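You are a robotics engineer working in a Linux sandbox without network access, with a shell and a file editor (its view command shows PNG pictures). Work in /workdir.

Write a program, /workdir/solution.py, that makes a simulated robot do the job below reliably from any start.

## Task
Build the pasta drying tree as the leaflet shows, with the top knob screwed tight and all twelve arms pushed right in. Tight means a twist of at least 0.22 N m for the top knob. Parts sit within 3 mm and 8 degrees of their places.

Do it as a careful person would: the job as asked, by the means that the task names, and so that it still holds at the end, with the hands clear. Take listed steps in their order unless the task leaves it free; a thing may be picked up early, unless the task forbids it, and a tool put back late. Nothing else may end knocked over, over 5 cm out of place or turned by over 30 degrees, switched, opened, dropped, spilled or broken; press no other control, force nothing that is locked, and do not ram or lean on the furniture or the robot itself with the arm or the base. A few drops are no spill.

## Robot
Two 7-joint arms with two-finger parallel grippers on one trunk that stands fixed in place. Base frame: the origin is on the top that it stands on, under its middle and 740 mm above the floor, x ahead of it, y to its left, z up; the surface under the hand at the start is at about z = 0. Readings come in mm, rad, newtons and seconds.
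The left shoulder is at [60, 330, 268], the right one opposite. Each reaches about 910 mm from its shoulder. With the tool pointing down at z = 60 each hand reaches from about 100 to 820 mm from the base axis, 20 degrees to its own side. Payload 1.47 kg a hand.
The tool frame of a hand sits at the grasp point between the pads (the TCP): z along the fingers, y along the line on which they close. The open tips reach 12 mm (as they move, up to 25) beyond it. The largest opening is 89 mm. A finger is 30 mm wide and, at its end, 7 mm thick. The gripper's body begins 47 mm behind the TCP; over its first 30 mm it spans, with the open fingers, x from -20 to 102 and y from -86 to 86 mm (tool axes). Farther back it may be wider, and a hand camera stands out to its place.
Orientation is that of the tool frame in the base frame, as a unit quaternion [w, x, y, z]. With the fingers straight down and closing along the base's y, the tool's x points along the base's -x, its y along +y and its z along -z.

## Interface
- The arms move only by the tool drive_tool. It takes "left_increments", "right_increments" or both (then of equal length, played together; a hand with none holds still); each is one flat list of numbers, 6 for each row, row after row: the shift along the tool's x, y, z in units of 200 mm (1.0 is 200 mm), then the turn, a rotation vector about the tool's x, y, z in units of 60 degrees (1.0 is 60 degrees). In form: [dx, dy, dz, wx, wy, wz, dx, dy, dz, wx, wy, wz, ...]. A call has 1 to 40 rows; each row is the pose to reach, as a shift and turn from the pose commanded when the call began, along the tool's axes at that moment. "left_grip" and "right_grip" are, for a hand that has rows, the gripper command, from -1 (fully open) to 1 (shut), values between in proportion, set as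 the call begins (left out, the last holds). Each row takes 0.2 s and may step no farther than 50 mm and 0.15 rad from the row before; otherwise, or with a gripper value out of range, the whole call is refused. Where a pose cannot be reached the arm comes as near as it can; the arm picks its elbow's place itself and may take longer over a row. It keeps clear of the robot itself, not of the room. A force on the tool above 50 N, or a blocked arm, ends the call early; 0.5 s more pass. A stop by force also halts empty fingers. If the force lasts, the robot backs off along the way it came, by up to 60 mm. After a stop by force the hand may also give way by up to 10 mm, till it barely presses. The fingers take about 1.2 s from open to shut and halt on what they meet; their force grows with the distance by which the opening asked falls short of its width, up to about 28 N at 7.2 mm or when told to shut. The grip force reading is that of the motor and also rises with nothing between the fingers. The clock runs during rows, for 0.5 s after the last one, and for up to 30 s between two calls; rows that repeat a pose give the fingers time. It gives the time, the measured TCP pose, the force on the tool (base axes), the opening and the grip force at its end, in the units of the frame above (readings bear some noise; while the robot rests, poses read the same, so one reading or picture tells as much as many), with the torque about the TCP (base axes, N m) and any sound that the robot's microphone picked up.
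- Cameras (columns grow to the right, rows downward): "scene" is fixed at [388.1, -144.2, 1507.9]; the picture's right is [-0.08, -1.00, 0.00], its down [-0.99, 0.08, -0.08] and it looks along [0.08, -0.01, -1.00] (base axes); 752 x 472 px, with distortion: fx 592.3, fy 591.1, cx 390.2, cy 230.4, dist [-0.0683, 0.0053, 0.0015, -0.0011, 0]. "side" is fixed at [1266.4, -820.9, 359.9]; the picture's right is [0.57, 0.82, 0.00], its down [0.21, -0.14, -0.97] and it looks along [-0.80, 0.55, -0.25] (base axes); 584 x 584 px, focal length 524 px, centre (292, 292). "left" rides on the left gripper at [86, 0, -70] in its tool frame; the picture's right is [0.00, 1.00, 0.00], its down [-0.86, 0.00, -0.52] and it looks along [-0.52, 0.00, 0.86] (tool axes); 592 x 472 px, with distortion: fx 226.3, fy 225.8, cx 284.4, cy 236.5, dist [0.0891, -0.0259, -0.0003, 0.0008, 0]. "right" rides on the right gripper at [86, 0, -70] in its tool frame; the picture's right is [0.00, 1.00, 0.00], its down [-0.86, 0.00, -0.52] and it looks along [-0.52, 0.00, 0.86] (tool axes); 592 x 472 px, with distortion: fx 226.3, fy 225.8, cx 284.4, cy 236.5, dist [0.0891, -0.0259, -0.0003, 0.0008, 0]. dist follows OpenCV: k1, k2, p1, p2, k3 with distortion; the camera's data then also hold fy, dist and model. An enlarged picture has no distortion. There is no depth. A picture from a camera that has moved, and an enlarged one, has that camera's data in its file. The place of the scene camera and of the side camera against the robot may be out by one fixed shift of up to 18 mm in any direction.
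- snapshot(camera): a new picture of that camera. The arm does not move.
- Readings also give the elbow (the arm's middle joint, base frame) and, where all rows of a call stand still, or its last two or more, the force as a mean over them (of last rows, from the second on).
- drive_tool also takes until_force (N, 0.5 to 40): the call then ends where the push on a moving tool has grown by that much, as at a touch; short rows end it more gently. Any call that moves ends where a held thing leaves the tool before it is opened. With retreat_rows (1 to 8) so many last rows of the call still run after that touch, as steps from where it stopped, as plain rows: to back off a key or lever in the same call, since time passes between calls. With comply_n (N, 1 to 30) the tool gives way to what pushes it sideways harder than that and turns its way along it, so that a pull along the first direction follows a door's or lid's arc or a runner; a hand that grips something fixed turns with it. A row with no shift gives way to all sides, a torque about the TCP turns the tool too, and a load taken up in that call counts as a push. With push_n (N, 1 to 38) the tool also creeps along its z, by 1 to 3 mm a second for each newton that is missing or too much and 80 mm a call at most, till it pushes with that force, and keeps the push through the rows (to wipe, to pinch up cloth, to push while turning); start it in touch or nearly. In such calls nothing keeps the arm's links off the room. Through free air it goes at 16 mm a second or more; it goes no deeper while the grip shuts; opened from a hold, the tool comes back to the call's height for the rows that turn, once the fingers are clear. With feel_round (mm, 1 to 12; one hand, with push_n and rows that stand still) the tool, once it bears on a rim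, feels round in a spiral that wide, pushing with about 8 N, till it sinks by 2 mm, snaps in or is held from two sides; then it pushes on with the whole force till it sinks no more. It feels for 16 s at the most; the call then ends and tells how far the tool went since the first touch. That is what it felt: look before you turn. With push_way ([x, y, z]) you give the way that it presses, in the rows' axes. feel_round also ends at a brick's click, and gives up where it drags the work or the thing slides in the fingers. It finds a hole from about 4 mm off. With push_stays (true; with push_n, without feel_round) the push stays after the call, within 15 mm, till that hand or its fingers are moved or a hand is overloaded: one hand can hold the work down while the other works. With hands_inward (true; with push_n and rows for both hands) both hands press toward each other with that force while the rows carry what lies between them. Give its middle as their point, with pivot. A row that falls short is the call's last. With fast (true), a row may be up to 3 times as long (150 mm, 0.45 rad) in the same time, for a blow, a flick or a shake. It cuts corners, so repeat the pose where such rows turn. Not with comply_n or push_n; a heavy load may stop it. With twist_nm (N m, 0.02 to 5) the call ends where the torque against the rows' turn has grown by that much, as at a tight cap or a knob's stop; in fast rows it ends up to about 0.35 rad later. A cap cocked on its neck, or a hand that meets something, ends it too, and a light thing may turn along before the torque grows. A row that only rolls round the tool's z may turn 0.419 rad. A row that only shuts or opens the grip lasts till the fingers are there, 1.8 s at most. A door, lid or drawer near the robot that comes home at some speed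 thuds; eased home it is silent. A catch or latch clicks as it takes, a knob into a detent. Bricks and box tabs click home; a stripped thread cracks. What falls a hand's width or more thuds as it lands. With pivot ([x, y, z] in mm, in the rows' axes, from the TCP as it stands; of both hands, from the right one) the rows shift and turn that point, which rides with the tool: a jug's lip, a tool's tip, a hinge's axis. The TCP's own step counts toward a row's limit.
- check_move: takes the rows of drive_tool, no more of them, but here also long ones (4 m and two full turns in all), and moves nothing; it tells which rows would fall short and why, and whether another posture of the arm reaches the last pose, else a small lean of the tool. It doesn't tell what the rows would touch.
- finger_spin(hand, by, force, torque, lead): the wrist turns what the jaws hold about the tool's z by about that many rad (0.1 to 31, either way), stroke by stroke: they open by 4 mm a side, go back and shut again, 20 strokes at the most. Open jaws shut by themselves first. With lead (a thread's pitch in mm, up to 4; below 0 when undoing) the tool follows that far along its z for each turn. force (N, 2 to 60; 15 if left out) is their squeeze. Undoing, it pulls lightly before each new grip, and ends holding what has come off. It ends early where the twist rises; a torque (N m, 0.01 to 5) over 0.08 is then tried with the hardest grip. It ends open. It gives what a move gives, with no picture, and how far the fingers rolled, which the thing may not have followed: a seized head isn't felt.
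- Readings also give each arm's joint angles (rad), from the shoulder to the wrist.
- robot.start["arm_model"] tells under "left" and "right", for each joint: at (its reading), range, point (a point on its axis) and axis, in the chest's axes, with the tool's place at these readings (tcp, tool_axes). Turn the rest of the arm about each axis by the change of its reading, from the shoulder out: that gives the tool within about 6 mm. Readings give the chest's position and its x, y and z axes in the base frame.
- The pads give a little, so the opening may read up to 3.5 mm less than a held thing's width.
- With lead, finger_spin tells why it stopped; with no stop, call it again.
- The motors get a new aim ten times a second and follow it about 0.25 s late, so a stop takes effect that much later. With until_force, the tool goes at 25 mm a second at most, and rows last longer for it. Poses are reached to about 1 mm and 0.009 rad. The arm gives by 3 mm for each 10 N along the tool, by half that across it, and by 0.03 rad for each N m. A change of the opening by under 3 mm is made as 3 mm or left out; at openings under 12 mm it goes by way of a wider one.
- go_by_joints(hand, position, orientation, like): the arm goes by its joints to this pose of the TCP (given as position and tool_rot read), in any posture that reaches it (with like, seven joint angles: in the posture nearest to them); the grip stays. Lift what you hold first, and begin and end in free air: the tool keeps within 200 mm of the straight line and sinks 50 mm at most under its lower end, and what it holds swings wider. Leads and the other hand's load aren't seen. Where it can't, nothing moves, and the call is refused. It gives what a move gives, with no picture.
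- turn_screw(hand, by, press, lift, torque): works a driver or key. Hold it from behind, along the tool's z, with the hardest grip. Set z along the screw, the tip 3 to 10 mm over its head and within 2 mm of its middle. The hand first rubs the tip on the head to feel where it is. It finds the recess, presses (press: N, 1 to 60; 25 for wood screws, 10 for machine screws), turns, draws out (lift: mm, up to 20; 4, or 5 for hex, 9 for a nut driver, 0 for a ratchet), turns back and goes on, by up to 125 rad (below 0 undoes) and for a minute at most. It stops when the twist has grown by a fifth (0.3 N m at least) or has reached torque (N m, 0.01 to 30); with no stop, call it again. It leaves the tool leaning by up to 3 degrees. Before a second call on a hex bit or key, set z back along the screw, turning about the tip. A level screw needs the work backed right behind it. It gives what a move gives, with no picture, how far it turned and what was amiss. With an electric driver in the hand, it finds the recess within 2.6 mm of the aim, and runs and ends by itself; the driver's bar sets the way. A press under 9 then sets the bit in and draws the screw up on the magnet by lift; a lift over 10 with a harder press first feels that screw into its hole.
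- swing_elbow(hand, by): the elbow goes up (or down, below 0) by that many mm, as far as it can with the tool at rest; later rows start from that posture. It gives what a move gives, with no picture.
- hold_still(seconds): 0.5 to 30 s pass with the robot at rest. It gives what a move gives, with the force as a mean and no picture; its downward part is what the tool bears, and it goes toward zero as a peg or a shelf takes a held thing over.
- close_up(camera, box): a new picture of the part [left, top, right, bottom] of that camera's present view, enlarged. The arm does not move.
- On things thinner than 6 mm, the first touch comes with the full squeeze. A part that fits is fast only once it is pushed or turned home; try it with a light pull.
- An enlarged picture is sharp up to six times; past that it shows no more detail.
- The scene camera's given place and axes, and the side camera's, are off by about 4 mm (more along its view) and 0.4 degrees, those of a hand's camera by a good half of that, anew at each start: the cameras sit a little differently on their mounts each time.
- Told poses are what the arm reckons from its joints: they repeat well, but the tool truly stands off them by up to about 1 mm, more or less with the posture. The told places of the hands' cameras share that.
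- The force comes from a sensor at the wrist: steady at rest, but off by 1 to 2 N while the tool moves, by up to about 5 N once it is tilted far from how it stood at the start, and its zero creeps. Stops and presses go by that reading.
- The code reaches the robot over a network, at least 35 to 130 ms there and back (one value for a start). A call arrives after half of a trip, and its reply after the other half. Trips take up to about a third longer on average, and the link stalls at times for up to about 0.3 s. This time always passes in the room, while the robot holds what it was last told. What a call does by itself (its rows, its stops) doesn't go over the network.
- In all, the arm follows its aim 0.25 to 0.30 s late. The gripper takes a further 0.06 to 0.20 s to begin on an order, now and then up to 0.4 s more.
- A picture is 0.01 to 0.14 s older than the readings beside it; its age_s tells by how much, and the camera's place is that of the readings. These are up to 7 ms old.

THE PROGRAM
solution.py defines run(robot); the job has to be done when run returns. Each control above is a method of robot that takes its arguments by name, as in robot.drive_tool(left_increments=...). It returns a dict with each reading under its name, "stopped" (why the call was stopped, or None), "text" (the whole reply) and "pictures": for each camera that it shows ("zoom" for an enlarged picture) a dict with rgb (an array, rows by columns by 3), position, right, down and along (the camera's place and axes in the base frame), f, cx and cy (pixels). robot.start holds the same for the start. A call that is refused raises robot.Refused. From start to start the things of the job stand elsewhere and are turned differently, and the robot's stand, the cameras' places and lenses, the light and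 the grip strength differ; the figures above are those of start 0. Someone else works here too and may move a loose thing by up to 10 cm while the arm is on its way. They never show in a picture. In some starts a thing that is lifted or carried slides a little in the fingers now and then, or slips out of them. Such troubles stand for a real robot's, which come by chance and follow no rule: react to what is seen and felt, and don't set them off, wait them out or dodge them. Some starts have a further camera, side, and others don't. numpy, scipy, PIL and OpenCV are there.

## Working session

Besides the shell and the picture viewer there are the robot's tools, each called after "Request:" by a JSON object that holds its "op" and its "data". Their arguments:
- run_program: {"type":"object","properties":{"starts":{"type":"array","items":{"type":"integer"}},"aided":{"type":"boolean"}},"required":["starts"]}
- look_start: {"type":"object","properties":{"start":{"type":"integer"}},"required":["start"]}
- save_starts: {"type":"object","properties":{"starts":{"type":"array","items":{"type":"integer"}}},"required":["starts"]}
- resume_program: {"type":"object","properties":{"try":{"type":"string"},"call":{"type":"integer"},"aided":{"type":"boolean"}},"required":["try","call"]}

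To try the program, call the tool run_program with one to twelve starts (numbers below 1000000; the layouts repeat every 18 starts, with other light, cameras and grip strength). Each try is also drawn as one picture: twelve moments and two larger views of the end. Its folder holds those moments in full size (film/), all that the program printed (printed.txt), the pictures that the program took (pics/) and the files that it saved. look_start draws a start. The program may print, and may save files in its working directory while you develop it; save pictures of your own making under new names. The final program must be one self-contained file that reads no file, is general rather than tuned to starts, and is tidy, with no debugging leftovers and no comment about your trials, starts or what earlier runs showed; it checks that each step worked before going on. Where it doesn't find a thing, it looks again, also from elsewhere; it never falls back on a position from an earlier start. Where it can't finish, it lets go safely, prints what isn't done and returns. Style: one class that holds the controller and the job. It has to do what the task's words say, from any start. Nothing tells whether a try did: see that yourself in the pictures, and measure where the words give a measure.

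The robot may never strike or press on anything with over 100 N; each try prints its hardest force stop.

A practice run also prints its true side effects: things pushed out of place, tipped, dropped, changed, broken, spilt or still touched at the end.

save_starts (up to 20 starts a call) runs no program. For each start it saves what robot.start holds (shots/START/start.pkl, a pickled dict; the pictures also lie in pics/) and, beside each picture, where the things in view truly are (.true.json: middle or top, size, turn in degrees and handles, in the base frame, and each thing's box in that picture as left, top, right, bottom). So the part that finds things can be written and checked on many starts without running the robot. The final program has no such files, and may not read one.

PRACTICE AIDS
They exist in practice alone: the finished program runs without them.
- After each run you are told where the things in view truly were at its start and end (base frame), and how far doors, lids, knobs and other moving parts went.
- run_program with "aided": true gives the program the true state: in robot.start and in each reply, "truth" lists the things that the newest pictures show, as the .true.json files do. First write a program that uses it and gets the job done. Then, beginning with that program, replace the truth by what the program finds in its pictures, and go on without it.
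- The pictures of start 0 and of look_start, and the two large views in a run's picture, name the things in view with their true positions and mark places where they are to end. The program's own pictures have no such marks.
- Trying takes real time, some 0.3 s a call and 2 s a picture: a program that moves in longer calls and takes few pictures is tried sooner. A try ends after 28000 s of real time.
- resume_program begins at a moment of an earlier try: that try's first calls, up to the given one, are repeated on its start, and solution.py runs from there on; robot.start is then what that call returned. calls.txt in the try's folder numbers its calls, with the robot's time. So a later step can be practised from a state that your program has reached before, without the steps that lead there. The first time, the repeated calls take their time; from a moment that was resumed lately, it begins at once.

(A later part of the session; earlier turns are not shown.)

```bash
cd /workdir; cat src/g_arms.py src/h_main.py src/z_dev.py
```

```text
    # ----- the arms

    def rack_arm(self, hand, user):
        """Lays the held arm into an empty place of a rack, from where the hand named user can take it."""
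        def effort(T):
            return min([cost for cost, _ in self.rate_grips(user, ('arm', T, 0), self.grips('arm', T))], default=np.inf)

        slots = sorted(self.slots, key=effort)
        slots = [T for T in slots if effort(T) < np.inf and effort(T) < effort(slots[0]) + 3]
        if not slots:
            self.set_down(hand, self.handy_places(user, 'arm'))
            return
        place = self.set_down(hand, slots + [T @ END_FOR_END for T in slots])
        self.slots = [T for T in self.slots if np.linalg.norm(middle('arm', T) - middle('arm', place)) > 10]

    def fetch_arm(self, hand):
        """Takes an arm out of a rack. One that lies elsewhere or too far away is first brought to a rack."""
        def farness(part):
            return np.subtract(*(np.linalg.norm(middle(*part[:2]) - SHOULDER[h]) for h in (hand, OTHER[hand])))

        for _ in range(4):
            share = sum(hole not in self.arms or hole + 6 not in self.arms for hole in range(6))
            options = []
            for rank, part in enumerate(sorted((part for part in self.loose if part[0] == 'arm'), key=farness)):
                for taker in (h for h in HANDS if not self.held[h] and (rank < share or not options)):
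                    direct = taker == hand and racked(part[1])
                    toil = rank / 4 + 12 * (not direct) + 8 * (taker != hand) + 20 * max(0, .8 - part[2])
                    if toil < min([option[0] for option in options], default=np.inf):
                        rated = self.rate_grips(taker, part, self.grips(*part[:2], not racked(part[1])))
                        options += [(cost + toil, taker, part, grip) for cost, grip in rated[:1]]
            if not options:
                raise RuntimeError(f'there is no arm for the {hand} hand')
            _, taker, guess, grip = min(options, key=lambda option: option[0])
            self.log('fetch_arm', hand, taker, middle(*guess[:2]), [round(o[0], 1) for o in options])  #D
            part = self.hover(taker, guess, grip)
            if racked(part[1]) == racked(guess[1]):
                self.take(taker, part, self.grips(*part[:2], not racked(part[1])))
                if racked(part[1]):
                    self.slots.append(level(middle(*part[:2]) * (1, 1, 0) + 22 * UP, part[1][:3, 2] * (1, 1, 0)) @ shift(z=-75))
                    if taker == hand:
                        return
                self.rack_arm(taker, hand)
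        raise RuntimeError(f'the {hand} hand did not get an arm')

    def plan_pair(self, tree, hole, angle=0., samples=90):
        """The cost and the postures for both hands to fill a pair of holes, or to turn the tree by its arms."""
        rims = [put(tree, rim(158, False, 12)[0] + z * UP) for z in (223, 271)[:2 - hole % 2]]
        things = np.vstack([capsule(name, tree @ SEATS[name]) for name in SEATS]
                           + [np.c_[ring, np.roll(ring, 1, 0), np.full(12, 8)] for ring in rims])
        spins = np.linspace(0, angle + np.copysign(WIND_UP, angle), 3) if angle else [0]
        stages = [(0, shift(0, 70, 45) @ ARM_GRIP)] + [(spin, shift(z=HOME) @ ARM_GRIP) for spin in spins]
        stages += [(0, shift(0, 28, 105) @ ARM_GRIP), (0, shift(z=HOME) @ END_PUSH)] * (not angle)
        found = []
        for hand, end in pair(hole).items():
            poses = [tree @ turn(z=spin) @ hole_frame(end) @ T for spin, T in stages]
            cost, ways = self.distinct(hand, *self.postures(hand, poses, things, samples=samples, width=24), 14, .02)
            if not len(cost):
                return np.inf, None
            centres, radii = (part[..., 7:len(ARM_BALLS), :] for part in np.split(
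                np.array([[self.as_capsules(hand, q)[:, 3:] for q in way] for way in ways]), [3], axis=3))
            found.append((cost, ways, centres, radii[0, 0, :, 0]))
        (cost_l, ways_l, centres_l, radii_l), (cost_r, ways_r, centres_r, radii_r) = found
        apart = np.linalg.norm(centres_l[:, None, :, :, None] - centres_r[None, :, :, None], axis=-1)
        gap = (apart - radii_l[:, None] - radii_r).min((2, 3, 4))
        cost = np.where(gap > 25, np.maximum(cost_l[:, None], cost_r) + (np.maximum(0, 60 - gap) / 18) ** 2, np.inf)
        i, j = np.unravel_index(np.argmin(cost), cost.shape)
        return cost[i, j], {'left': ways_l[i], 'right': ways_r[j]}

    def facing_costs(self, site):
        """The cost of filling a pair of holes at a site, for each of the facings."""
        return np.array([self.plan_pair(shift(*site) @ turn(z=facing), 0, samples=45)[0] for facing in FACINGS])

    def open_holes(self):
        """The holes of the pairs that are not done: those of the lower hub as long as it has any."""
        holes = [hole for hole in range(12) if not all(self.arms.get(end) for end in pair(hole).values())]
        return [hole for hole in holes if hole % 2] or holes

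    def choose_pair(self):
        """The right hand's hole of the pair to be filled next. Turns the tree if no pair is handy."""
        if self.ease is None:
            self.ease = np.minimum(self.facing_costs(self.tree[:3, 3]), 50)
            self.log('ease', self.ease.round(1))  #D

        def ease(hole, angle=0.):
            return np.interp(wrap(bearing(self.tree[:3, 0]) + angle + hole * 30 * DEG), FACINGS, self.ease, 50, 50)

        for _ in range(3):
            holes = [hole for hole in self.open_holes()
                     if not any(self.held[hand] and end in self.arms for hand, end in pair(hole).items())]
            begun = [hole for hole in holes if any(end in self.arms for end in pair(hole).values())]
            best = min(begun or holes, key=ease)
            done = [hole for hole in range(12) if all(self.arms.get(end) for end in pair(hole).values())]
            handles = [hole for hole in done if hole % 2 == 0] or done
            if ease(best) < self.ease.min() + 2.5 or any(self.held.values()):
                break
            later = [hole for hole in range(12) if hole not in done]
            options = sorted((max(ease(hole), ease(hole, angle + np.copysign(WIND_UP, angle))) + min(ease(h, angle) for h in begun or holes) + abs(angle)
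                              - sum(ease(h, angle) < self.ease.min() + 2.5 for h in later), hole, angle)
                             for hole in handles for angle in np.r_[-90:-5:10, 10:95:10] * DEG
                             if min(ease(h, angle) for h in begun or holes) < ease(best) - 1)
            option = next((option for option in options[:8] if self.plan_pair(self.tree, *option[1:])[0] < ease(best) + 3), None)
            if option is None:
                break
            self.turn_tree(*option[1:])
        self.log('pair', best, round(np.degrees(wrap(bearing(self.tree[:3, 0]) + best * 30 * DEG))), ease(best))  #D
        return best

    def locate_hub(self, hand, picture, hole):
        """The tree's frame as a picture of a hole's hub shows it."""
        hub, holes = shift(z=hole_frame(hole)[2, 3]), range(hole % 2, 12, 2)
        shapes = [(self.stack(hub[2, 3] - 20, [h for h in holes if h not in self.arms]), inv(hub))]
        shapes += [(SHAPES['arm'], inv(hub) @ hole_frame(h) @ shift(z=HOME)) for h in self.arms if self.arms[h]]
        return self.locate(hand, picture, shapes, self.tree @ hub, [4, 4, .5, .01, .01, .07]) @ inv(hub)

    def around_hole(self, hole, out):
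        """Points that frame a hub and the line out of one of its holes."""
        return put(self.tree @ hole_frame(hole), [(x, y, z) for x in (-36, 36) for y in (-16, 16) for z in (-25, out)])

    def face_pair(self, hole, angle=0.):
        """Brings the hands to two opposite holes, with the empty ones open."""
        cost, ways = self.plan_pair(self.tree, hole, angle)
        self.log('face', hole, np.degrees(angle), cost)  #D
        if cost == np.inf or not any(self.enter(hand, ways[hand]) and self.travel(OTHER[hand], ways[OTHER[hand]][0])
                                     for hand in HANDS):
            raise RuntimeError('the hands found no way to the tree')
        empty = [hand for hand in HANDS if not self.held[hand]]
        if empty:
            self.grip(empty, 38)

    def aim_pair(self, hole):
        """The frames of two opposite holes, as each hand's camera shows them. An empty hand takes hold of the arm there."""
        def viewpoint(hand, end):
            """A held arm is seen best beside the trunk, on the side away from the wand."""
            aside = np.copysign(35, -hole_frame(end)[0, 0])
            return self.tree @ hole_frame(end) @ (shift(aside, 20, 62) if self.held[hand] else shift(0, 45, 30)) @ ARM_GRIP

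        self.go({hand: viewpoint(hand, end) for hand, end in pair(hole).items()}, 15)
        trees = {}
        for hand, end in pair(hole).items():
            points = self.around_hole(end, 190)
            picture = self.check_hold(hand, points) if self.held[hand] else self.picture(hand, points)
            trees[hand] = self.locate_hub(hand, picture, end)
        self.settle(trees)
        frames = {hand: trees[hand] @ hole_frame(end) for hand, end in pair(hole).items()}
        self.go({hand: frames[hand] @ (shift(z=45) @ inv(self.held[hand][1]) if self.held[hand] else shift(0, 25, HOME) @ ARM_GRIP)
                 for hand in HANDS}, 15)
        sag = {hand: 0 if self.arms[end] else 6 for hand, end in pair(hole).items() if not self.held[hand]}
        if sag:
            self.go({hand: frames[hand] @ shift(0, -sag[hand], HOME) @ ARM_GRIP for hand in sag}, 5, until_force=5)
            self.tare(sag)
            self.grip(sag, 0, 1)
            self.move({hand: frames[hand] @ shift(z=HOME) @ ARM_GRIP for hand in sag}, 3)
        return frames

    def settle(self, trees):
        """Takes the mean of what the two cameras tell of the tree's frame."""
        self.tree = trees['left'] @ nudge(offset(inv(trees['left']) @ trees['right']) / 2)
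        self.tree[2, 3] = 0

    def turn_tree(self, hole, angle):
        """Turns the tree where it stands, by two opposite arms."""
        self.face_pair(hole, angle)
        self.aim_pair(hole)
        start, tree, turned = {hand: self.tool(hand) for hand in HANDS}, self.tree, 0.
        if all(abs(self.opening(hand) - 12) < 3.5 for hand in HANDS):
            for change in (angle + np.copysign(WIND_UP, angle), -np.copysign(WIND_UP, angle)):
                turns = [tree @ turn(z=turned + a) @ inv(tree) for a in np.linspace(0, change, int(abs(change) / .04) + 2)[1:]]
                self.drive({hand: [T @ start[hand] for T in turns + turns[-1:] * 2] for hand in HANDS}, until_force=12)
                turned = np.mean([offset(self.tool(hand) @ inv(start[hand]))[5] for hand in HANDS])
                self.log('turned', np.degrees([angle, turned]), self.force('left'), self.force('right'))  #D
        self.tree = tree @ turn(z=turned)
        self.grip(HANDS, 38, 1)
        self.rise(HANDS, 45, 15)
        self.settle({hand: self.locate_hub(hand, self.picture(hand, self.around_hole(end, 190)), end)
                     for hand, end in pair(hole).items()})
        self.rise(HANDS, 30, 15)
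        if abs(offset(inv(tree) @ self.tree)[5]) < abs(angle) / 3:
            raise RuntimeError('the tree does not turn')

    def start_pair(self, hole):
        """Sticks the held arms into two opposite holes and presses them as far as the fingers' friction allows."""
        frames = self.aim_pair(hole)
        holds = {hand: inv(self.tool(hand)) @ frames[hand] @ shift(z=HOME) for hand in HANDS}
        # The camera is least sure of a tilt about the grip, so the tip feels for its hole that way.
        pivot = shift(z=100)
        for tilt in np.array([0, 1, -1, 2, -2]) * 2.3 * DEG:
            loose = [hand for hand in HANDS if self.held[hand]]
            if loose:
                holds.update({hand: self.held[hand][1] @ pivot @ turn(x=tilt) @ inv(pivot) for hand in loose})
                self.go({hand: frames[hand] @ shift(z=33) @ inv(holds[hand]) for hand in loose}, 6)
                self.tare(loose)
                self.press(frames, holds, 8, 2 * HOME + 10 * len(loose) - 8)
                for (hand, end), pull in zip(pair(hole).items(), self.press(frames, holds, -3)[1]):
                    if hand in loose and pull < -1.2:
                        self.held[hand], self.arms[end] = None, False
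        loose = [hand for hand in HANDS if self.held[hand]]
        if loose:
            self.move({hand: frames[hand] @ shift(z=48) @ inv(holds[hand]) for hand in loose}, 6)
        else:
            self.press(frames, holds, 30, 2 * HOME - 2)
            self.press(frames, holds, 0)
        if len(loose) < 2:
            self.grip([hand for hand in HANDS if hand not in loose], 38, 1)
        if loose:
            self.rise(HANDS, 75, 15)
            for hand in loose:
                self.rack_arm(hand, hand)
            raise RuntimeError('an arm did not go into its hole')

    def inspect_pair(self, hole):
        """Measures two opposite arms from two places each. Returns the holes' frames and the arms' poses."""
        def placed(x):
            return frames[hand] @ shift(z=26) @ turn(x=x[1] + .02, y=x[2]) @ shift(z=x[0] - 11)

        pictures, trees, frames, poses = {hand: [] for hand in HANDS}, {}, {}, {}
        for up, out in ((28, 28), (28, 105)):
            self.go({hand: self.tree @ hole_frame(end) @ shift(0, up, out) @ ARM_GRIP for hand, end in pair(hole).items()}, 20)
            for hand, end in pair(hole).items():
                pictures[hand].append(self.picture(hand, self.around_hole(end, 185)))
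        for hand, end in pair(hole).items():
            trees[hand] = self.locate_hub(hand, pictures[hand][0], end)
            frames[hand] = trees[hand] @ hole_frame(end)
            x, share = fit(lambda x: [(shape, T, picture) for picture in pictures[hand] for shape, T in (
                (SHAPES['arm'], placed(x)), (self.stack(200), trees[hand]))], [5, .045, .03])
            poses[hand] = placed(x)
            self.log('inspect', hand, offset(inv(frames[hand]) @ poses[hand])[2:5] * (1, 57.3, 57.3), share)  #D
            for picture in pictures[hand]:  #D
                self.draw(picture, [(SHAPES['arm'], poses[hand])])  #D
            if share[::2].mean() < .45:
                del self.arms[end]
                self.suspect(put(frames[hand], 90 * UP), 200)
        self.settle(trees)
        if not all(end in self.arms for end in pair(hole).values()):
            self.rise(HANDS, 45)
            raise RuntimeError('an arm is missing from its hole')
        return frames, poses

    def push_pair(self, frames, poses):
        """Pushes two opposite arms by their outer ends, lifting them level first."""
        holds = dict.fromkeys(HANDS, inv(END_PUSH))
        self.go({hand: poses[hand] @ shift(0, 4, 28) @ END_PUSH for hand in HANDS}, 15, width=0)
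        self.go({hand: poses[hand] @ shift(z=4) @ END_PUSH for hand in HANDS}, 8)
        self.tare(HANDS)
        self.press(poses, holds, 4, -12)
        self.move({hand: frames[hand] @ shift(z=(inv(frames[hand]) @ self.tool(hand) @ holds[hand])[2, 3]) @ END_PUSH
                   for hand in HANDS}, 3)
        radii, pushes = self.press(frames, holds, 40, 2 * HOME - 8)
        self.log('pressed', radii, radii.sum(), pushes)  #D
        self.press(frames, holds, 0)
        self.move({hand: frames[hand] @ shift(0, 5, 40) @ END_PUSH for hand in HANDS}, 10, 0)
        self.move({hand: frames[hand] @ shift(0, 40, 95) @ ARM_GRIP for hand in HANDS}, 15, 0, width=38)

    def fit_pair(self):
        """Fills two opposite holes at once, so that the two pushes cancel and the tree stays standing."""
        missing = 12 - len(self.arms) - sum(map(bool, self.held.values()))
        if not self.search({'arm': missing}, 1):
            self.search({'arm': min(missing, 2)}, 8)
        hole = self.choose_pair()
        for hand, end in pair(hole).items():
            if end not in self.arms and not self.held[hand]:
                self.fetch_arm(hand)
        self.face_pair(hole)
        if any(self.held.values()):
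            self.start_pair(hole)
        for pushes in range(3):
            frames, poses = self.inspect_pair(hole)
            home = pushes and all((inv(frames[hand]) @ poses[hand])[2, 3] < HOME + 1.4 for hand in HANDS)
            if home or pushes == 2:
                break
            self.push_pair(frames, poses)
        self.rise(HANDS, 45)
        if not home:
            raise RuntimeError('two arms are not right in')
        self.arms.update(dict.fromkeys(pair(hole).values(), True))

    # ----- the whole job

    def prepare(self):
        """Raises the hands, measures their cameras, maps the room and looks for the parts."""
        if self.room is None:
            goals = {}
            for hand in HANDS:
                out = (self.tool(hand)[:3, 3] - SHOULDER[hand]) * (1, 1, 0)
                goals[hand] = pose(SHOULDER[hand] * (1, 1, 0) + unit(out) * min(np.linalg.norm(out), 560)
                                   + (430 + 30 * self.setbacks) * UP, self.tool(hand)[:3, :3])
            self.move(goals, 35, width=90)
            for hand in HANDS:
                self.calibrate(hand)
            for hand in HANDS:
                self.chart(hand, min((self.tool(hand) @ shift(y=y) for y in (90, -90)),
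                                     key=lambda T: np.linalg.norm(T[:3, 3] - SHOULDER[hand])))
        self.search({name: 12 if name == 'arm' else 1 for name in LOOKS}, 7, .6)
        self.log('loose', sorted((name, middle(name, T).round().tolist(), round(c, 2)) for name, T, c in self.loose))  #D
        self.ready = True

    def steps_left(self):
        """What remains to be done, in the leaflet's order: words and action for each step."""
        steps = [('look for the parts', self.prepare)] * (not self.ready)
        steps += [('stand the foot', self.place_foot)] * (self.tree is None)
        steps += [(f'fit the {name}', partial(self.mount_part, name)) for name in SEATS if name not in self.fitted]
        steps += [('screw the knob tight', self.screw_knob)] * (not self.tight)
        loose = sum(not self.arms.get(hole) for hole in range(12))
        return steps + [(f'push in {loose} arms', self.fit_pair)] * bool(loose)

    def build(self):
        """Works through the steps. One that fails is tried again, several times."""
        while self.steps_left() and self.setbacks < 7:
            words, step = self.steps_left()[0]
            self.checkpoint(words)  #D
            try:
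                step()
                self.setbacks = 0
            except (RuntimeError, self.robot.Refused) as trouble:
                print(f'Could not {words}: {trouble}')
                self.setbacks += 1
        self.finish()
        if self.steps_left():
            print('Not done:', '; '.join(words for words, _ in self.steps_left()))
        else:
            print('The tree is built.')

    def finish(self):
        """Puts down what the hands still hold and takes them clear."""
        for hand in HANDS:
            for _ in range(3):
                try:
                    if self.held[hand] and self.held[hand][0] in self.fitted + ['foot']:
                        self.let_go(hand)
                    elif self.held[hand]:
                        self.set_down(hand, self.handy_places(hand, self.held[hand][0]))
                    if self.tree is not None:
                        self.make_way(hand, np.array([np.r_[self.tree[:3, 3], put(self.tree, 200 * UP), 170]]))
                    break
                except (RuntimeError, self.robot.Refused) as trouble:
                    print(f'Could not clear the {hand} hand: {trouble}')


def run(robot):
    TreeBuilder(robot).build()


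import pickle, time, os, sys, builtins, zipfile


def keep(name, data):
    with zipfile.ZipFile('dump.zip', 'a') as z:
        z.writestr(name, data if isinstance(data, bytes) else pickle.dumps(data))


LOG = open('log.txt', 'w')


def print(*a, **k):
    builtins.print(*a, **dict(k, file=LOG, flush=True))
    if 'file' not in k:
        builtins.print(*a)


np.set_printoptions(legacy='1.25')
np.set_printoptions(precision=2, suppress=True, linewidth=250)


class Dev(TreeBuilder):
    n = 0

    def call(self, name, **a):
        r = TreeBuilder.call(self, name, **a)
        self.n += 1
        self.truth = r.get('truth')
        extra = [l for l in r['text'].split('\n') if l and not l.startswith(('left_', 'right_', 'chest', 't:', 'left joints', 'right joints'))]
        if name not in ('snapshot', 'close_up') and (r['stopped'] or extra):
            self.log('  !', name, ' | '.join(e.split('; the commanded')[0] for e in extra)[:200])
        return r

    def log(self, *a):
        print(self.n, round(self.now['t']), *[round(float(v), 2) if isinstance(v, (float, np.floating)) else v for v in a], flush=True, file=LOG)

    def picture(self, hand, points=None):
        p = TreeBuilder.picture(self, hand, points)
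        p['n'] = self.n
        if points is not None:
            keep(f'pic{self.n:04d}.pkl', dict({k: v for k, v in p.items() if k != 'log'}, truth=self.truth, hand=hand, tool=self.tool(hand), held=self.held[hand],
                             tree=self.tree, fitted=list(self.fitted), arms=dict(self.arms), by=sys._getframe(1).f_code.co_name))
        return p

    def draw(self, picture, entries):
        im = picture['rgb'][..., ::-1].copy()
        for shape, T in entries:
            pts = outline(shape, put(inv(T), picture['eye'][:3, 3]))[0]
            for u in pixels(picture, put(T, pts)):
                cv2.circle(im, (int(round(u[0] * 8)), int(round(u[1] * 8))), 6, (0, 255, 0), -1, cv2.LINE_AA, 3)
        self.drawn = getattr(self, 'drawn', 0) + 1
        keep(f'ent{self.n:04d}_{self.drawn % 10}.pkl', entries)
        keep(f'fit{self.n:04d}_{self.drawn % 10}.jpg', cv2.imencode('.jpg', im)[1].tobytes())

    def checkpoint(self, words):
        self.log('==', words, f'cpu {time.process_time():.0f} real {time.time() - self.t0:.0f}')
        D = {k: v for k, v in self.__dict__.items() if k not in ('robot', 'now', 't0')}
        D['room'] = None
        D['cloud'] = np.int16(np.clip(D['cloud'], -3000, 3000).round())
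        D['lens'] = {h: dict(p) for h, p in D['lens'].items()}
        D['now'] = {k: v for k, v in self.now.items() if k != 'pictures'}
        if self.n != getattr(self, 'kept', None):
            self.kept = self.n
            keep(f'ck{self.n:04d}.pkl', D)
        if STOP and STOP in words:
            raise StopIteration


def run(robot):
    b = Dev(robot)
    b.t0 = time.time()
    if RESUME:
        D = pickle.load(open(RESUME, 'rb'))
        D.pop('now')
        b.__dict__.update(D)
        b.cloud = np.float64(b.cloud)
        if len(b.cloud):
            b.update_map()
    try:
        script(b) if 'script' in globals() else b.build()
    except StopIteration:
        pass
    b.log('end', f'cpu {time.process_time():.0f} real {time.time() - b.t0:.0f}')
```

```bash
cd /workdir; cat src/c_vision.py src/c_find.py; cat tmp/t16.py; cat dev/dv.py; nproc
```

```text
def pixels(picture, points):
    """Where points of the base frame show in a picture."""
    C = put(inv(picture['eye']), points)
    x, y = (C[..., i] / np.maximum(C[..., 2], 1) for i in (0, 1))
    if 'dist' in picture:
        k1, k2, p1, p2, k3 = picture['dist']
        r = np.minimum(x * x + y * y, 3)
        s = 1 + k1 * r + k2 * r ** 2 + k3 * r ** 3
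        x, y = x * s + 2 * p1 * x * y + p2 * (r + 2 * x * x), y * s + p1 * (r + 2 * y * y) + 2 * p2 * x * y
    return np.stack([picture['cx'] + picture['f'] * x, picture['cy'] + picture.get('fy', picture['f']) * y], -1)


def sample(image, at):
    return cv2.remap(image, np.float32(at), None, cv2.INTER_LINEAR, borderMode=cv2.BORDER_REPLICATE)


def in_sight(picture, points):
    """Tells which points lie within a picture and not behind the robot."""
    at, eye, balls = pixels(picture, points), picture['eye'][:3, 3], picture['blockers']
    rays, centres = points - eye, balls[:, :3] - eye
    dot = unit(rays) @ centres.T
    along = np.clip(dot, 0, np.linalg.norm(rays, axis=-1)[..., None])
    return (((centres ** 2).sum(1) + along * (along - 2 * dot) > balls[:, 3] ** 2).all(-1)
            & (at > 4).all(-1) & (at < np.array(picture['rgb'].shape[1::-1]) - 5).all(-1)
            & (rays @ picture['eye'][:3, 1] < .74 * (rays @ picture['eye'][:3, 2])))


def rim(radius, hexagon, n):
    """Points round a circle or a hexagon, and the directions of the line there."""
    if hexagon:
        corners = np.array([heading(k * 60 * DEG) for k in range(7)]) * radius / np.cos(30 * DEG)
        sides = np.diff(corners, axis=0)
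        points = corners[:6, None] + sides[:, None] * np.linspace(.2, .8, n // 6)[:, None]
        return points.reshape(-1, 3), np.repeat(unit(sides), n // 6, 0)
    a = (np.arange(n) + .5) * 2 * np.pi / n
    return np.c_[np.cos(a), np.sin(a), 0 * a] * radius, np.c_[-np.sin(a), np.cos(a), 0 * a]


def covered(shape, eye, points):
    """Tells which points a shape hides from the eye; all in the shape's frame."""
    hidden, rays = np.zeros(len(points), bool), eye - points + 1e-9
    for low, high, radius, fillet, _ in shape.get('solids', ()):
        skin = .3 + .4 * fillet
        first, last = np.sort([(low + skin - points[:, 2]) / rays[:, 2], (high - skin - points[:, 2]) / rays[:, 2]], 0)
        first, last = np.maximum(first, 0), np.minimum(last, 1)
        t = np.clip(-(points * rays)[:, :2].sum(1) / (rays[:, :2] ** 2).sum(1), first, last)
        hidden |= (first < last) & (np.linalg.norm((points + t[:, None] * rays)[:, :2], axis=1) < radius - skin)
    return hidden


def outline(shape, eye):
    """Points on the edges that a shape shows to the eye, and the edges' directions; all in the shape's frame."""
    edges = [(np.linspace(a, b, 12), np.tile(unit(b - a), (12, 1))) for a, b in shape.get('lines', ())]
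    away, toward = np.hypot(*eye[:2]), bearing(eye)
    for low, high, radius, fillet, hexagon in shape.get('solids', ()):
        if hexagon:
            corners = np.arange(6) * 60 * DEG
            front = away * np.cos(toward - corners - 30 * DEG) > radius
            shown = front | np.roll(front, 1) if np.linalg.norm(eye) < 200 else front != np.roll(front, 1)
            flanks = [heading(a) * radius / np.cos(30 * DEG) for a in corners[shown]]
        else:
            flanks = [heading(toward + side * np.arccos(radius / away)) * radius for side in (1, -1) if away > radius]
        heights = np.linspace(low + fillet + .5, high - fillet - .5, int(np.clip((high - low) / 3, 6, 40)))
        edges += [(flank + heights[:, None] * UP, np.tile(UP, (len(heights), 1))) for flank in flanks]
        for z, side in ((low + fillet, -1), (high - fillet, 1)):
            points, along = rim(radius - fillet, hexagon, 48 if radius < 25 else 96)
            points[:, 2] = z
            outward, normal = np.cross(along, UP), unit(np.cross(along, eye - points))
            normal *= np.sign((normal * (outward + side * UP)).sum(1))[:, None]
            grazed = ((normal * outward).sum(1) > -1e-3) & (normal[:, 2] * side > -1e-3)
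            edges.append(((points + fillet * normal)[grazed], along[grazed]))
    for T, radius, hexagon in shape.get('holes', ()):
        if unit(eye - T[:3, 3]) @ T[:3, 2] > .25:
            points, along = rim(radius, hexagon, 36)
            edges.append((put(T, points), along @ T[:3, :3].T))
    return tuple(np.vstack(part) for part in zip(*edges))


def fit(scene, sigma, search=True):
    """Adjusts parameters till the edges of a scene lie on the edges in its pictures.

    scene(x) lists (shape, pose, picture); sigma tells how far each parameter may be from zero.
    Returns the parameters and, for each entry of the scene, the share of its edges that were found."""
    sigma, random = np.array(sigma, float), np.random.default_rng(0)
    n = len(sigma)
    x = np.zeros(n)
    for stage in range(-2 * search, 4):
        entries, moved = scene(x * sigma), [scene((x + 1e-3 * e) * sigma) for e in np.eye(n)]
        J, probes = [], []
        for i, (shape, T, picture) in enumerate(entries):
            eye = picture['eye'][:3, 3]
            points, along = outline(shape, put(inv(T), eye))
            seen = in_sight(picture, put(T, points))
            for other, S, shown_in in entries:
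                if shown_in is picture:
                    seen &= ~covered(other, put(inv(S), eye), put(inv(S) @ T, points))
            points, along = points[seen], along[seen]
            at = pixels(picture, put(T, points))
            tangent = unit(pixels(picture, put(T, points + .1 * along)) - at)
            normal = tangent[:, ::-1] * [1, -1]
            J.append(np.stack([((pixels(m[i][2], put(m[i][1], points)) - at) * normal).sum(1) * 1e3 for m in moved], 1))
            probes.append((picture, at, tangent, normal))
        owner, J = np.repeat(np.arange(len(J)), [len(j) for j in J]), np.vstack(J)
        if len(J) < 12:
            return x * sigma, np.zeros(len(entries))
        spread = (1, .4, 0)[min(stage + 2, 2)]
        span = int(np.clip(2.5 * spread * np.linalg.norm(J, axis=1).max(), 8, 120))
        steps, rows = np.arange(-span, span + 1.), np.arange(len(J))
        profiles = np.vstack([sum(sample(picture['log'], (at + a * tangent)[:, None] + normal[:, None] * steps[:, None])
                                  for a in (-2, 0, 2)) / 3 for picture, at, tangent, normal in probes if len(at)])
        contrast, slope = (np.linalg.norm(ndimage.gaussian_filter1d(p, 1., axis=1, order=1, mode='nearest'), axis=2)
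                           for p in (profiles, np.exp(profiles)))
        edge = contrast / (contrast + .05)
        if spread:
            best, scatter = np.zeros(n), np.eye(n) * spread ** 2
            for blur in (span / 16, span / 32, 1, .7):
                trials = np.vstack([best, random.multivariate_normal(best, scatter, 1200)])
                columns = np.clip(np.rint(trials @ J.T) + span, 0, 2 * span).astype(int)
                score = (ndimage.gaussian_filter1d(edge, max(blur, .7), axis=1)[rows, columns].mean(1)
                         - .002 * ((trials + x) ** 2).sum(1))
                elite = trials[np.argsort(-score)[:25]]
                best, scatter = elite[0], np.cov(elite.T).reshape(n, n) * 1.5 + np.eye(n) * 1e-6
            x = x + best
            continue
        width = 3 if stage < 2 else 2
        j = np.argmax((contrast * np.exp(-.5 * (steps / width) ** 2))[:, 1:-1], 1) + 1
        for _ in range(2):
            j = np.clip(j + np.sign(slope[rows, j + 1] - slope[rows, j - 1]).astype(int)
                        * (np.maximum(slope[rows, j + 1], slope[rows, j - 1]) > slope[rows, j]), 1, 2 * span - 1)
        a, b, c = slope[rows, j - 1], slope[rows, j], slope[rows, j + 1]
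        gap = steps[j] + np.clip(.5 * (a - c) / np.minimum(a - 2 * b + c, -1e-9), -.5, .5)
        trust, change = edge[rows, j] * (b >= np.maximum(a, c)), np.zeros(n)
        for _ in range(4):
            weighted = J.T * trust / (1 + ((gap - J @ change) * 2 / width) ** 2) ** 2
            change = np.linalg.solve(weighted @ J + 2 * np.eye(n), weighted @ gap - 2 * x)
        x = x + change
    found = (np.abs(gap - J @ change) < 1.5) & (trust > .2)
    return x * sigma, np.bincount(owner, found, len(entries)) / np.maximum(np.bincount(owner, None, len(entries)), 20)


def tint(picture, points):
    """Lightness, redness and blueness at some points, as logarithms."""
    red, green, blue = np.moveaxis(sample(picture['log'], pixels(picture, points)), -1, 0)
    return np.stack([green, red - green, blue - green], -1)


def top_view(picture, middle, radius, height):
    """The tints of a level square in cells of 2 mm, which cells are seen well, and the cells' places."""
    span = np.arange(-radius, radius, 2.)
    places = np.stack([*np.meshgrid(middle[0] + span, middle[1] + span, indexing='ij'), np.full((len(span),) * 2, height)], -1)
    coarse = places[2::4, 2::4]
    seen = in_sight(picture, coarse) & (unit(coarse - picture['eye'][:3, 3])[..., 2] < -.62)
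    return tint(picture, places), cv2.resize(np.uint8(seen), (len(span),) * 2, interpolation=cv2.INTER_NEAREST) > 0, places


def peaks(score, least, apart):
    """The highest local maxima of an array, highest first."""
    tops = np.argwhere((score > least) & (score == ndimage.maximum_filter(score, apart)))
    return sorted(map(tuple, tops), key=lambda index: -score[index])[:24]


def spot_rods(feature, seen, width, length, beside):
    """Cells and headings of the bars that stand out to both sides all along their length."""
    size, side = feature.shape[::-1], round(beside / 2)
    best, headings = np.zeros(feature.shape), np.zeros(feature.shape)
    for degrees in range(0, 180, 4):
        M = cv2.getRotationMatrix2D((size[0] / 2, size[1] / 2), 90 - degrees, 1)
        turned = cv2.warpAffine(np.float32(np.dstack([feature, seen])), M, size)
        inner, outer = (cv2.blur(turned[..., 0], (7, n)) for n in (int(width / 8) * 2 + 1, 1))
        ridge = inner - np.maximum(np.roll(outer, side, 0), np.roll(outer, -side, 0))
        score = cv2.blur(np.tanh(1.5 * ridge) * turned[..., 1], (int(length / 4) * 2 + 1, 1))
        score = cv2.warpAffine(score, M, size, flags=cv2.WARP_INVERSE_MAP | cv2.INTER_LINEAR)
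        headings[score > best] = degrees * DEG
        best = np.maximum(best, score)
    return [(cell, headings[cell]) for cell in peaks(ndimage.gaussian_filter(best, .7), .4, 9)]


def spot_discs(feature, seen, radii):
    """Cells in the middle of the discs that stand out nearly all round."""
    smooth = cv2.GaussianBlur(feature, (0, 0), .7 + radii[0] / 16)
    inner, outer = (np.array([np.roll(smooth, np.rint(heading(k * 30 * DEG)[:2] * r / 2).astype(int), (0, 1))
                              for k in range(12)]) for r in radii)
    return [(cell, 0.) for cell in peaks(np.sort(inner - outer, 0)[1:7].mean(0) * seen, .4, int(radii[1]))]


def bulk(name):
    """The two ends and the radius of a part's largest piece."""
    return max(SHAPES[name]['solids'], key=lambda solid: (solid[1] - solid[0]) * solid[2] ** 2)[:3]


def length(name):
    return SHAPES[name]['solids'][-1][1]


def middle(name, T):
    return put(T, UP * length(name) / 2)


def racked(T):
    """Tells whether an arm lies in a rack."""
    return middle('arm', T)[2] > 19 and abs(T[2, 2]) < 2.5 * DEG


def capsule(name, T):
    """A capsule that roughly covers a part."""
    return np.r_[put(T, [4 * UP, (length(name) - 4) * UP]).ravel(), max(solid[2] for solid in SHAPES[name]['solids'])]


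def cover(name):
    """Balls that cover a part, as rows of centre and radius."""
    if name == 'foot':
        return np.c_[rim(70, False, 18)[0] + 9 * UP, np.full(18, 17)]
    return np.array([(0, 0, z, radius + 2) for low, high, radius, _, _ in SHAPES[name]['solids']
                     for z in np.linspace(low, high, int((high - low) / max(radius, 10)) + 3)[1:-1]])


def lying(name, T, x):
    """Moves a part on the table: across and along, about the vertical and, where x goes on, by height and pitch."""
    x, half = np.r_[x, 0, 0], shift(z=length(name) / 2)
    about = turn(y=x[2]) @ turn(x=x[4]) if name in RODS else turn(z=x[2])
    return shift(*(x[0] * T[:3, 0] + x[1] * np.cross(T[:3, 0], UP) + x[3] * UP)) @ T @ half @ about @ inv(half)


def looks_like(picture, name, T, ends=False):
    """Tells whether a part's colour differs from its surroundings as it should, with wood all round."""
    weights, contrast, _, radii, _ = LOOKS[name]
    low, high, radius = bulk(name)
    if name in RODS:
        high = length(name) if name == 'wand' else high
        rings = [np.linspace((x, 0, low + 4), (x, 0, high - 4), 36) for x in (0, radii[1], -radii[1])]
    else:
        rings = [rim(r, False, 36)[0] + UP * high for r in radii]
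    far = rim(length(name) / 2 + 20 if name in RODS else radius + 22, False, 36)[0]
    points = np.array([put(T, ring) for ring in rings] + [far + middle(name, T)])
    tints, seen = tint(picture, points), in_sight(picture, points)
    shown = seen[:-1].all(0)
    if shown.mean() < .4 or not seen[-1].any() or np.percentile((tints[-1] @ (0, 1, -1))[seen[-1]], 65) < .25:
        return False
    if name in RODS and np.median((tints[0] @ (0, 1, -1))[shown]) < .25:
        return False
    step = ((tints[0] - tints[1:-1]) @ weights).mean(0)[shown] / contrast
    return np.percentile(step, 40) > .55 and (not ends or min(step[:3].mean(), step[-3:].mean()) > .2)


def find_parts(picture, names, centre, radius):
    """Lists name, pose and certainty of the loose parts that a picture shows whole, around a point."""
    tints, seen, places = top_view(picture, centre, radius, 20.)
    eye, found = picture['eye'][:3, 3], []
    for name in (name for name in LOOKS if name in names):
        weights, contrast, heights, radii, least = LOOKS[name]
        low, high, size = bulk(name)
        feature = np.float32(tints @ weights) / contrast
        spots = spot_rods(feature, seen, 2 * size, high - low, radii[1]) if name in RODS else spot_discs(feature, seen, radii)
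        for cell, angle in spots:
            if found and capsule_gaps(places[cell][None], np.array([capsule(*f[:2]) for f in found])) < 4:
                continue
            guesses = []
            for height in heights:
                at = eye + (places[cell] - eye) * (eye[2] - height) / (eye[2] - 20)
                ways = (1,) if name == 'arm' else (1, -1)
                guesses += [level(at, way * heading(angle)) @ shift(z=-(low + high) / 2) for way in ways
                            ] if name in RODS else [shift(*at[:2])]
            if name == 'foot':
                ring = put(guesses[0], rim(62, False, 72)[0] + 36 * UP)
                yellow = ndimage.uniform_filter1d(-tint(picture, ring[None])[0, :, 2], 3, mode='wrap')
                guesses = [guesses[0] @ turn(z=(np.argmax(yellow) + .5) * 5 * DEG)]
            fits = []
            for guess in (guess for guess in guesses if looks_like(picture, name, guess)):
                sigma = [2.2, 7, .04] if name in RODS else [5, 5, .05 if name == 'foot' else .3]
                x, share = fit(lambda x: [(SHAPES[name], lying(name, guess, x), picture)], sigma)
                fits.append((name, lying(name, guess, x), share[0]))
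            _, T, share = max(fits, key=lambda f: f[2], default=(name, None, 0))
            if share > least and looks_like(picture, name, T, name in RODS):
                around = outline(SHAPES[name], put(inv(T), eye))[0]
                if in_sight(picture, put(T, np.vstack([around, UP * [[-8], [length(name) + 8]]]))).all():
                    found.append((name, T, share))
    return found
import sys,os; sys.path.insert(0,'/workdir/dev')
from dv import *
from types import SimpleNamespace as NS
G=NS(**load(*ALL)); ims=[]
def ring(c,r): P=G.rim(r,False,24)[0]+c; return [(a,b) for a,b in zip(P,np.roll(P,1,0))]
def box(x0,x1,w,z): P=np.array([(x0,-w,z),(x1,-w,z),(x1,w,z),(x0,w,z)],float); return [(a,b) for a,b in zip(P,np.roll(P,1,0))]
L=ring((0,0,0),50)+ring((0,0,42),50)+box(-75,74,27,98)+box(-75,74,27,80)+ring((-78,-10,98),36)
L+=[(np.array([-25,y,100.]),np.array([-125,y,600.])) for y in (-18,18)]
P=[p for p in dumps('017_start[34]*/pic0*.pkl') if p['by'] in('glance','measure')]
def ok(p):
    u=G.pixels(p,np.array([[0,0,90.],[70,0,90],[-70,0,90]])); return (u>20).all() and (u<np.array(p['rgb'].shape[1::-1])-20).all() and G.put(G.inv(p['eye']),(0,0,90))[2]>50
P=sorted([p for p in P if ok(p)],key=lambda p:np.linalg.norm(p['eye'][:3,3]))[:30:4]
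for s in (0,2,4,7):
    p=pickle.load(open(f'/workdir/shots/{s}/start.pkl','rb'))['pictures']['side']; P.append(dict(p,eye=G.pose(p['position'],np.c_[p['right'],p['down'],p['along']])))
for p in P:
    u=G.pixels(p,np.array([0,0,70.])); d=np.linalg.norm(p['eye'][:3,3]); r=int(p['f']*170/d)
    im=cv2.resize(cv2.getRectSubPix(p['rgb'][...,::-1].copy(),(2*r,2*r),tuple(u)),(380,380),interpolation=cv2.INTER_CUBIC)
    im=np.uint8(255*(im/255)**.6)
    for a,b in L:
        q=(G.pixels(p,np.array([a,b]))-u)*190/r+189.5; cv2.line(im,tuple(q[0].astype(int).tolist()),tuple(q[1].astype(int).tolist()),(0,255,0),1)
    ims.append(im)
ims=ims[:12]; ims+=[ims[0]*0]*(-len(ims)%4)
cv2.imwrite('/workdir/tmp/r.png',np.vstack([np.hstack(ims[i:i+4]) for i in range(0,len(ims),4)]))
"""offline helpers"""
import sys,pickle,glob,json,time
import numpy as np, cv2
np.set_printoptions(precision=2,suppress=True,linewidth=220)
def load(*files):
    g={}
    for f in files: exec(compile(open('/workdir/src/'+f).read(),f,'exec'),g)
    return g
def truth(s):
    T={}
    for f in glob.glob(f'/workdir/shots/{s%18}/pics/*.true.json'):
        for t in json.load(open(f))['things']: T[(t['name'],tuple(t['centre']))]=t
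    return list(T.values())
def pictures(g,s,kind=None):
    """survey pictures of run 013 with calibrated mounts"""
    from types import SimpleNamespace as NS
    G=NS(**g); D=pickle.load(open(f'/workdir/runs/013_start{s}/survey.pkl','rb')); out=[]; M={}
    fb=np.array([(x,sd*51,z,9) for x in(-6,6) for sd in(1,-1) for z in range(-22,14,6)]+[(0,sd*y,z,r) for sd in(1,-1) for y,z,r in((58,-32,20),(70,-48,22))],float)
    for d in D:
        p=d['p']; p['log']=np.log(cv2.GaussianBlur(p['rgb'].astype(np.float32),(0,0),.7)+25); h=d['h']
        if h not in M:
            q=dict(p,eye=G.CAMERA,blockers=np.zeros((0,4))); x,_=G.fit(lambda x:[(G.FINGERS,G.shift(*x),q)],[2,2,2]); M[h]=G.shift(*-x)@G.CAMERA
        u,_,v=np.linalg.svd(np.c_[p['right'],p['down'],p['along']]); p['told']=G.pose(p['position'],u@v)
        p['eye']=d['T']@M[h]; B=[np.c_[G.put(d['T'],fb[:,:3]),fb[:,3]]]
        for k in G.HANDS:
            t=G.ARM_BALLS*[1,1,G.MIRROR[k][0],1,1]
            t=t[t[:,0]<7] if k==h else np.vstack([t,[(7,0,50,-15,30),(7,0,-50,-15,30)]])
            P,R=G.link_frames(k,d['q'][k]); l=t[:,0].astype(int); B.append(np.c_[P[0,l]+np.einsum('kij,kj->ki',R[0,l],t[:,1:4]),t[:,4]])
        B+=[np.linspace(m[[0,1,2,6]],m[3:],n) for m,n in zip(G.MAST,(2,4,14,5))]
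        p['blockers']=np.vstack(B); p['kind']=d['kind']; p['h']=h
        if kind in(None,d['kind']): out.append(p)
    return out
def true_parts(g,s):
    from types import SimpleNamespace as NS
    G=NS(**g); out=[]
    for t in truth(s):
        n=t['name']; c=np.array(t['centre']); a=t['yaw']*G.DEG
        if 'arm' in n: u=G.heading(a); out.append(('arm',G.level(c-75*u,u)))
        elif 'post' in n or 'wand' in n: u=G.heading(a+np.pi/2); out.append((n.split()[1],G.level(c-t['size'][2]/2*u,u)))
        else: out.append(('foot' if 'foot' in n else 'spacer' if 'spacer' in n else n.split()[0],G.shift(c[0],c[1],0)@G.turn(z=a-(30*G.DEG if 'foot' in n else 0))))
    return out
STARTS=[18,19,20,21,22,23,24,25,26,27,28,35]
ALL='a_head.py b_geom.py b_parts.py c_vision.py c_find.py c_room.py'.split()
def builder(ck):
    """an offline builder from a checkpoint"""
    from types import SimpleNamespace as NS
    g={}; src=''.join(open(f'/workdir/src/{n}.py').read() for n in 'a_head b_geom b_parts c_vision c_find c_room d_robot e_see f_job g_arms h_main'.split())
    exec(compile(src,'all','exec'),g)
    D=pickle.load(open(ck,'rb')); b=g['TreeBuilder'](NS(start=D['now'])); b.__dict__.update(D)
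    b.cloud=np.float64(b.cloud)
    for k in ('known','bare','unseen'):
        a=getattr(b,k); a=a*2 if k=='bare' and a.dtype==bool else a; setattr(b,k,np.pad(a,[(0,n-m) for n,m in zip(g['MAP_SHAPE'],a.shape)]))
    if len(b.cloud): b.update_map()
    b.log=lambda *a: print(*a); b.draw=lambda *a: None
    return b,NS(**g)
def dumps(pattern):
    for f in sorted(glob.glob('/workdir/runs/'+pattern)):
        p=pickle.load(open(f,'rb')); p['file']=f; p['log']=np.log(cv2.GaussianBlur(p['rgb'].astype(np.float32),(0,0),.7)+25)
        import os
        e=sorted(glob.glob(f.replace('/pic','/ent')[:-4]+'*'),key=os.path.getmtime); p['ents']=[pickle.load(open(x,'rb')) for x in e]; p['ent']=p['ents'][-1] if e else None
        yield p
2
```

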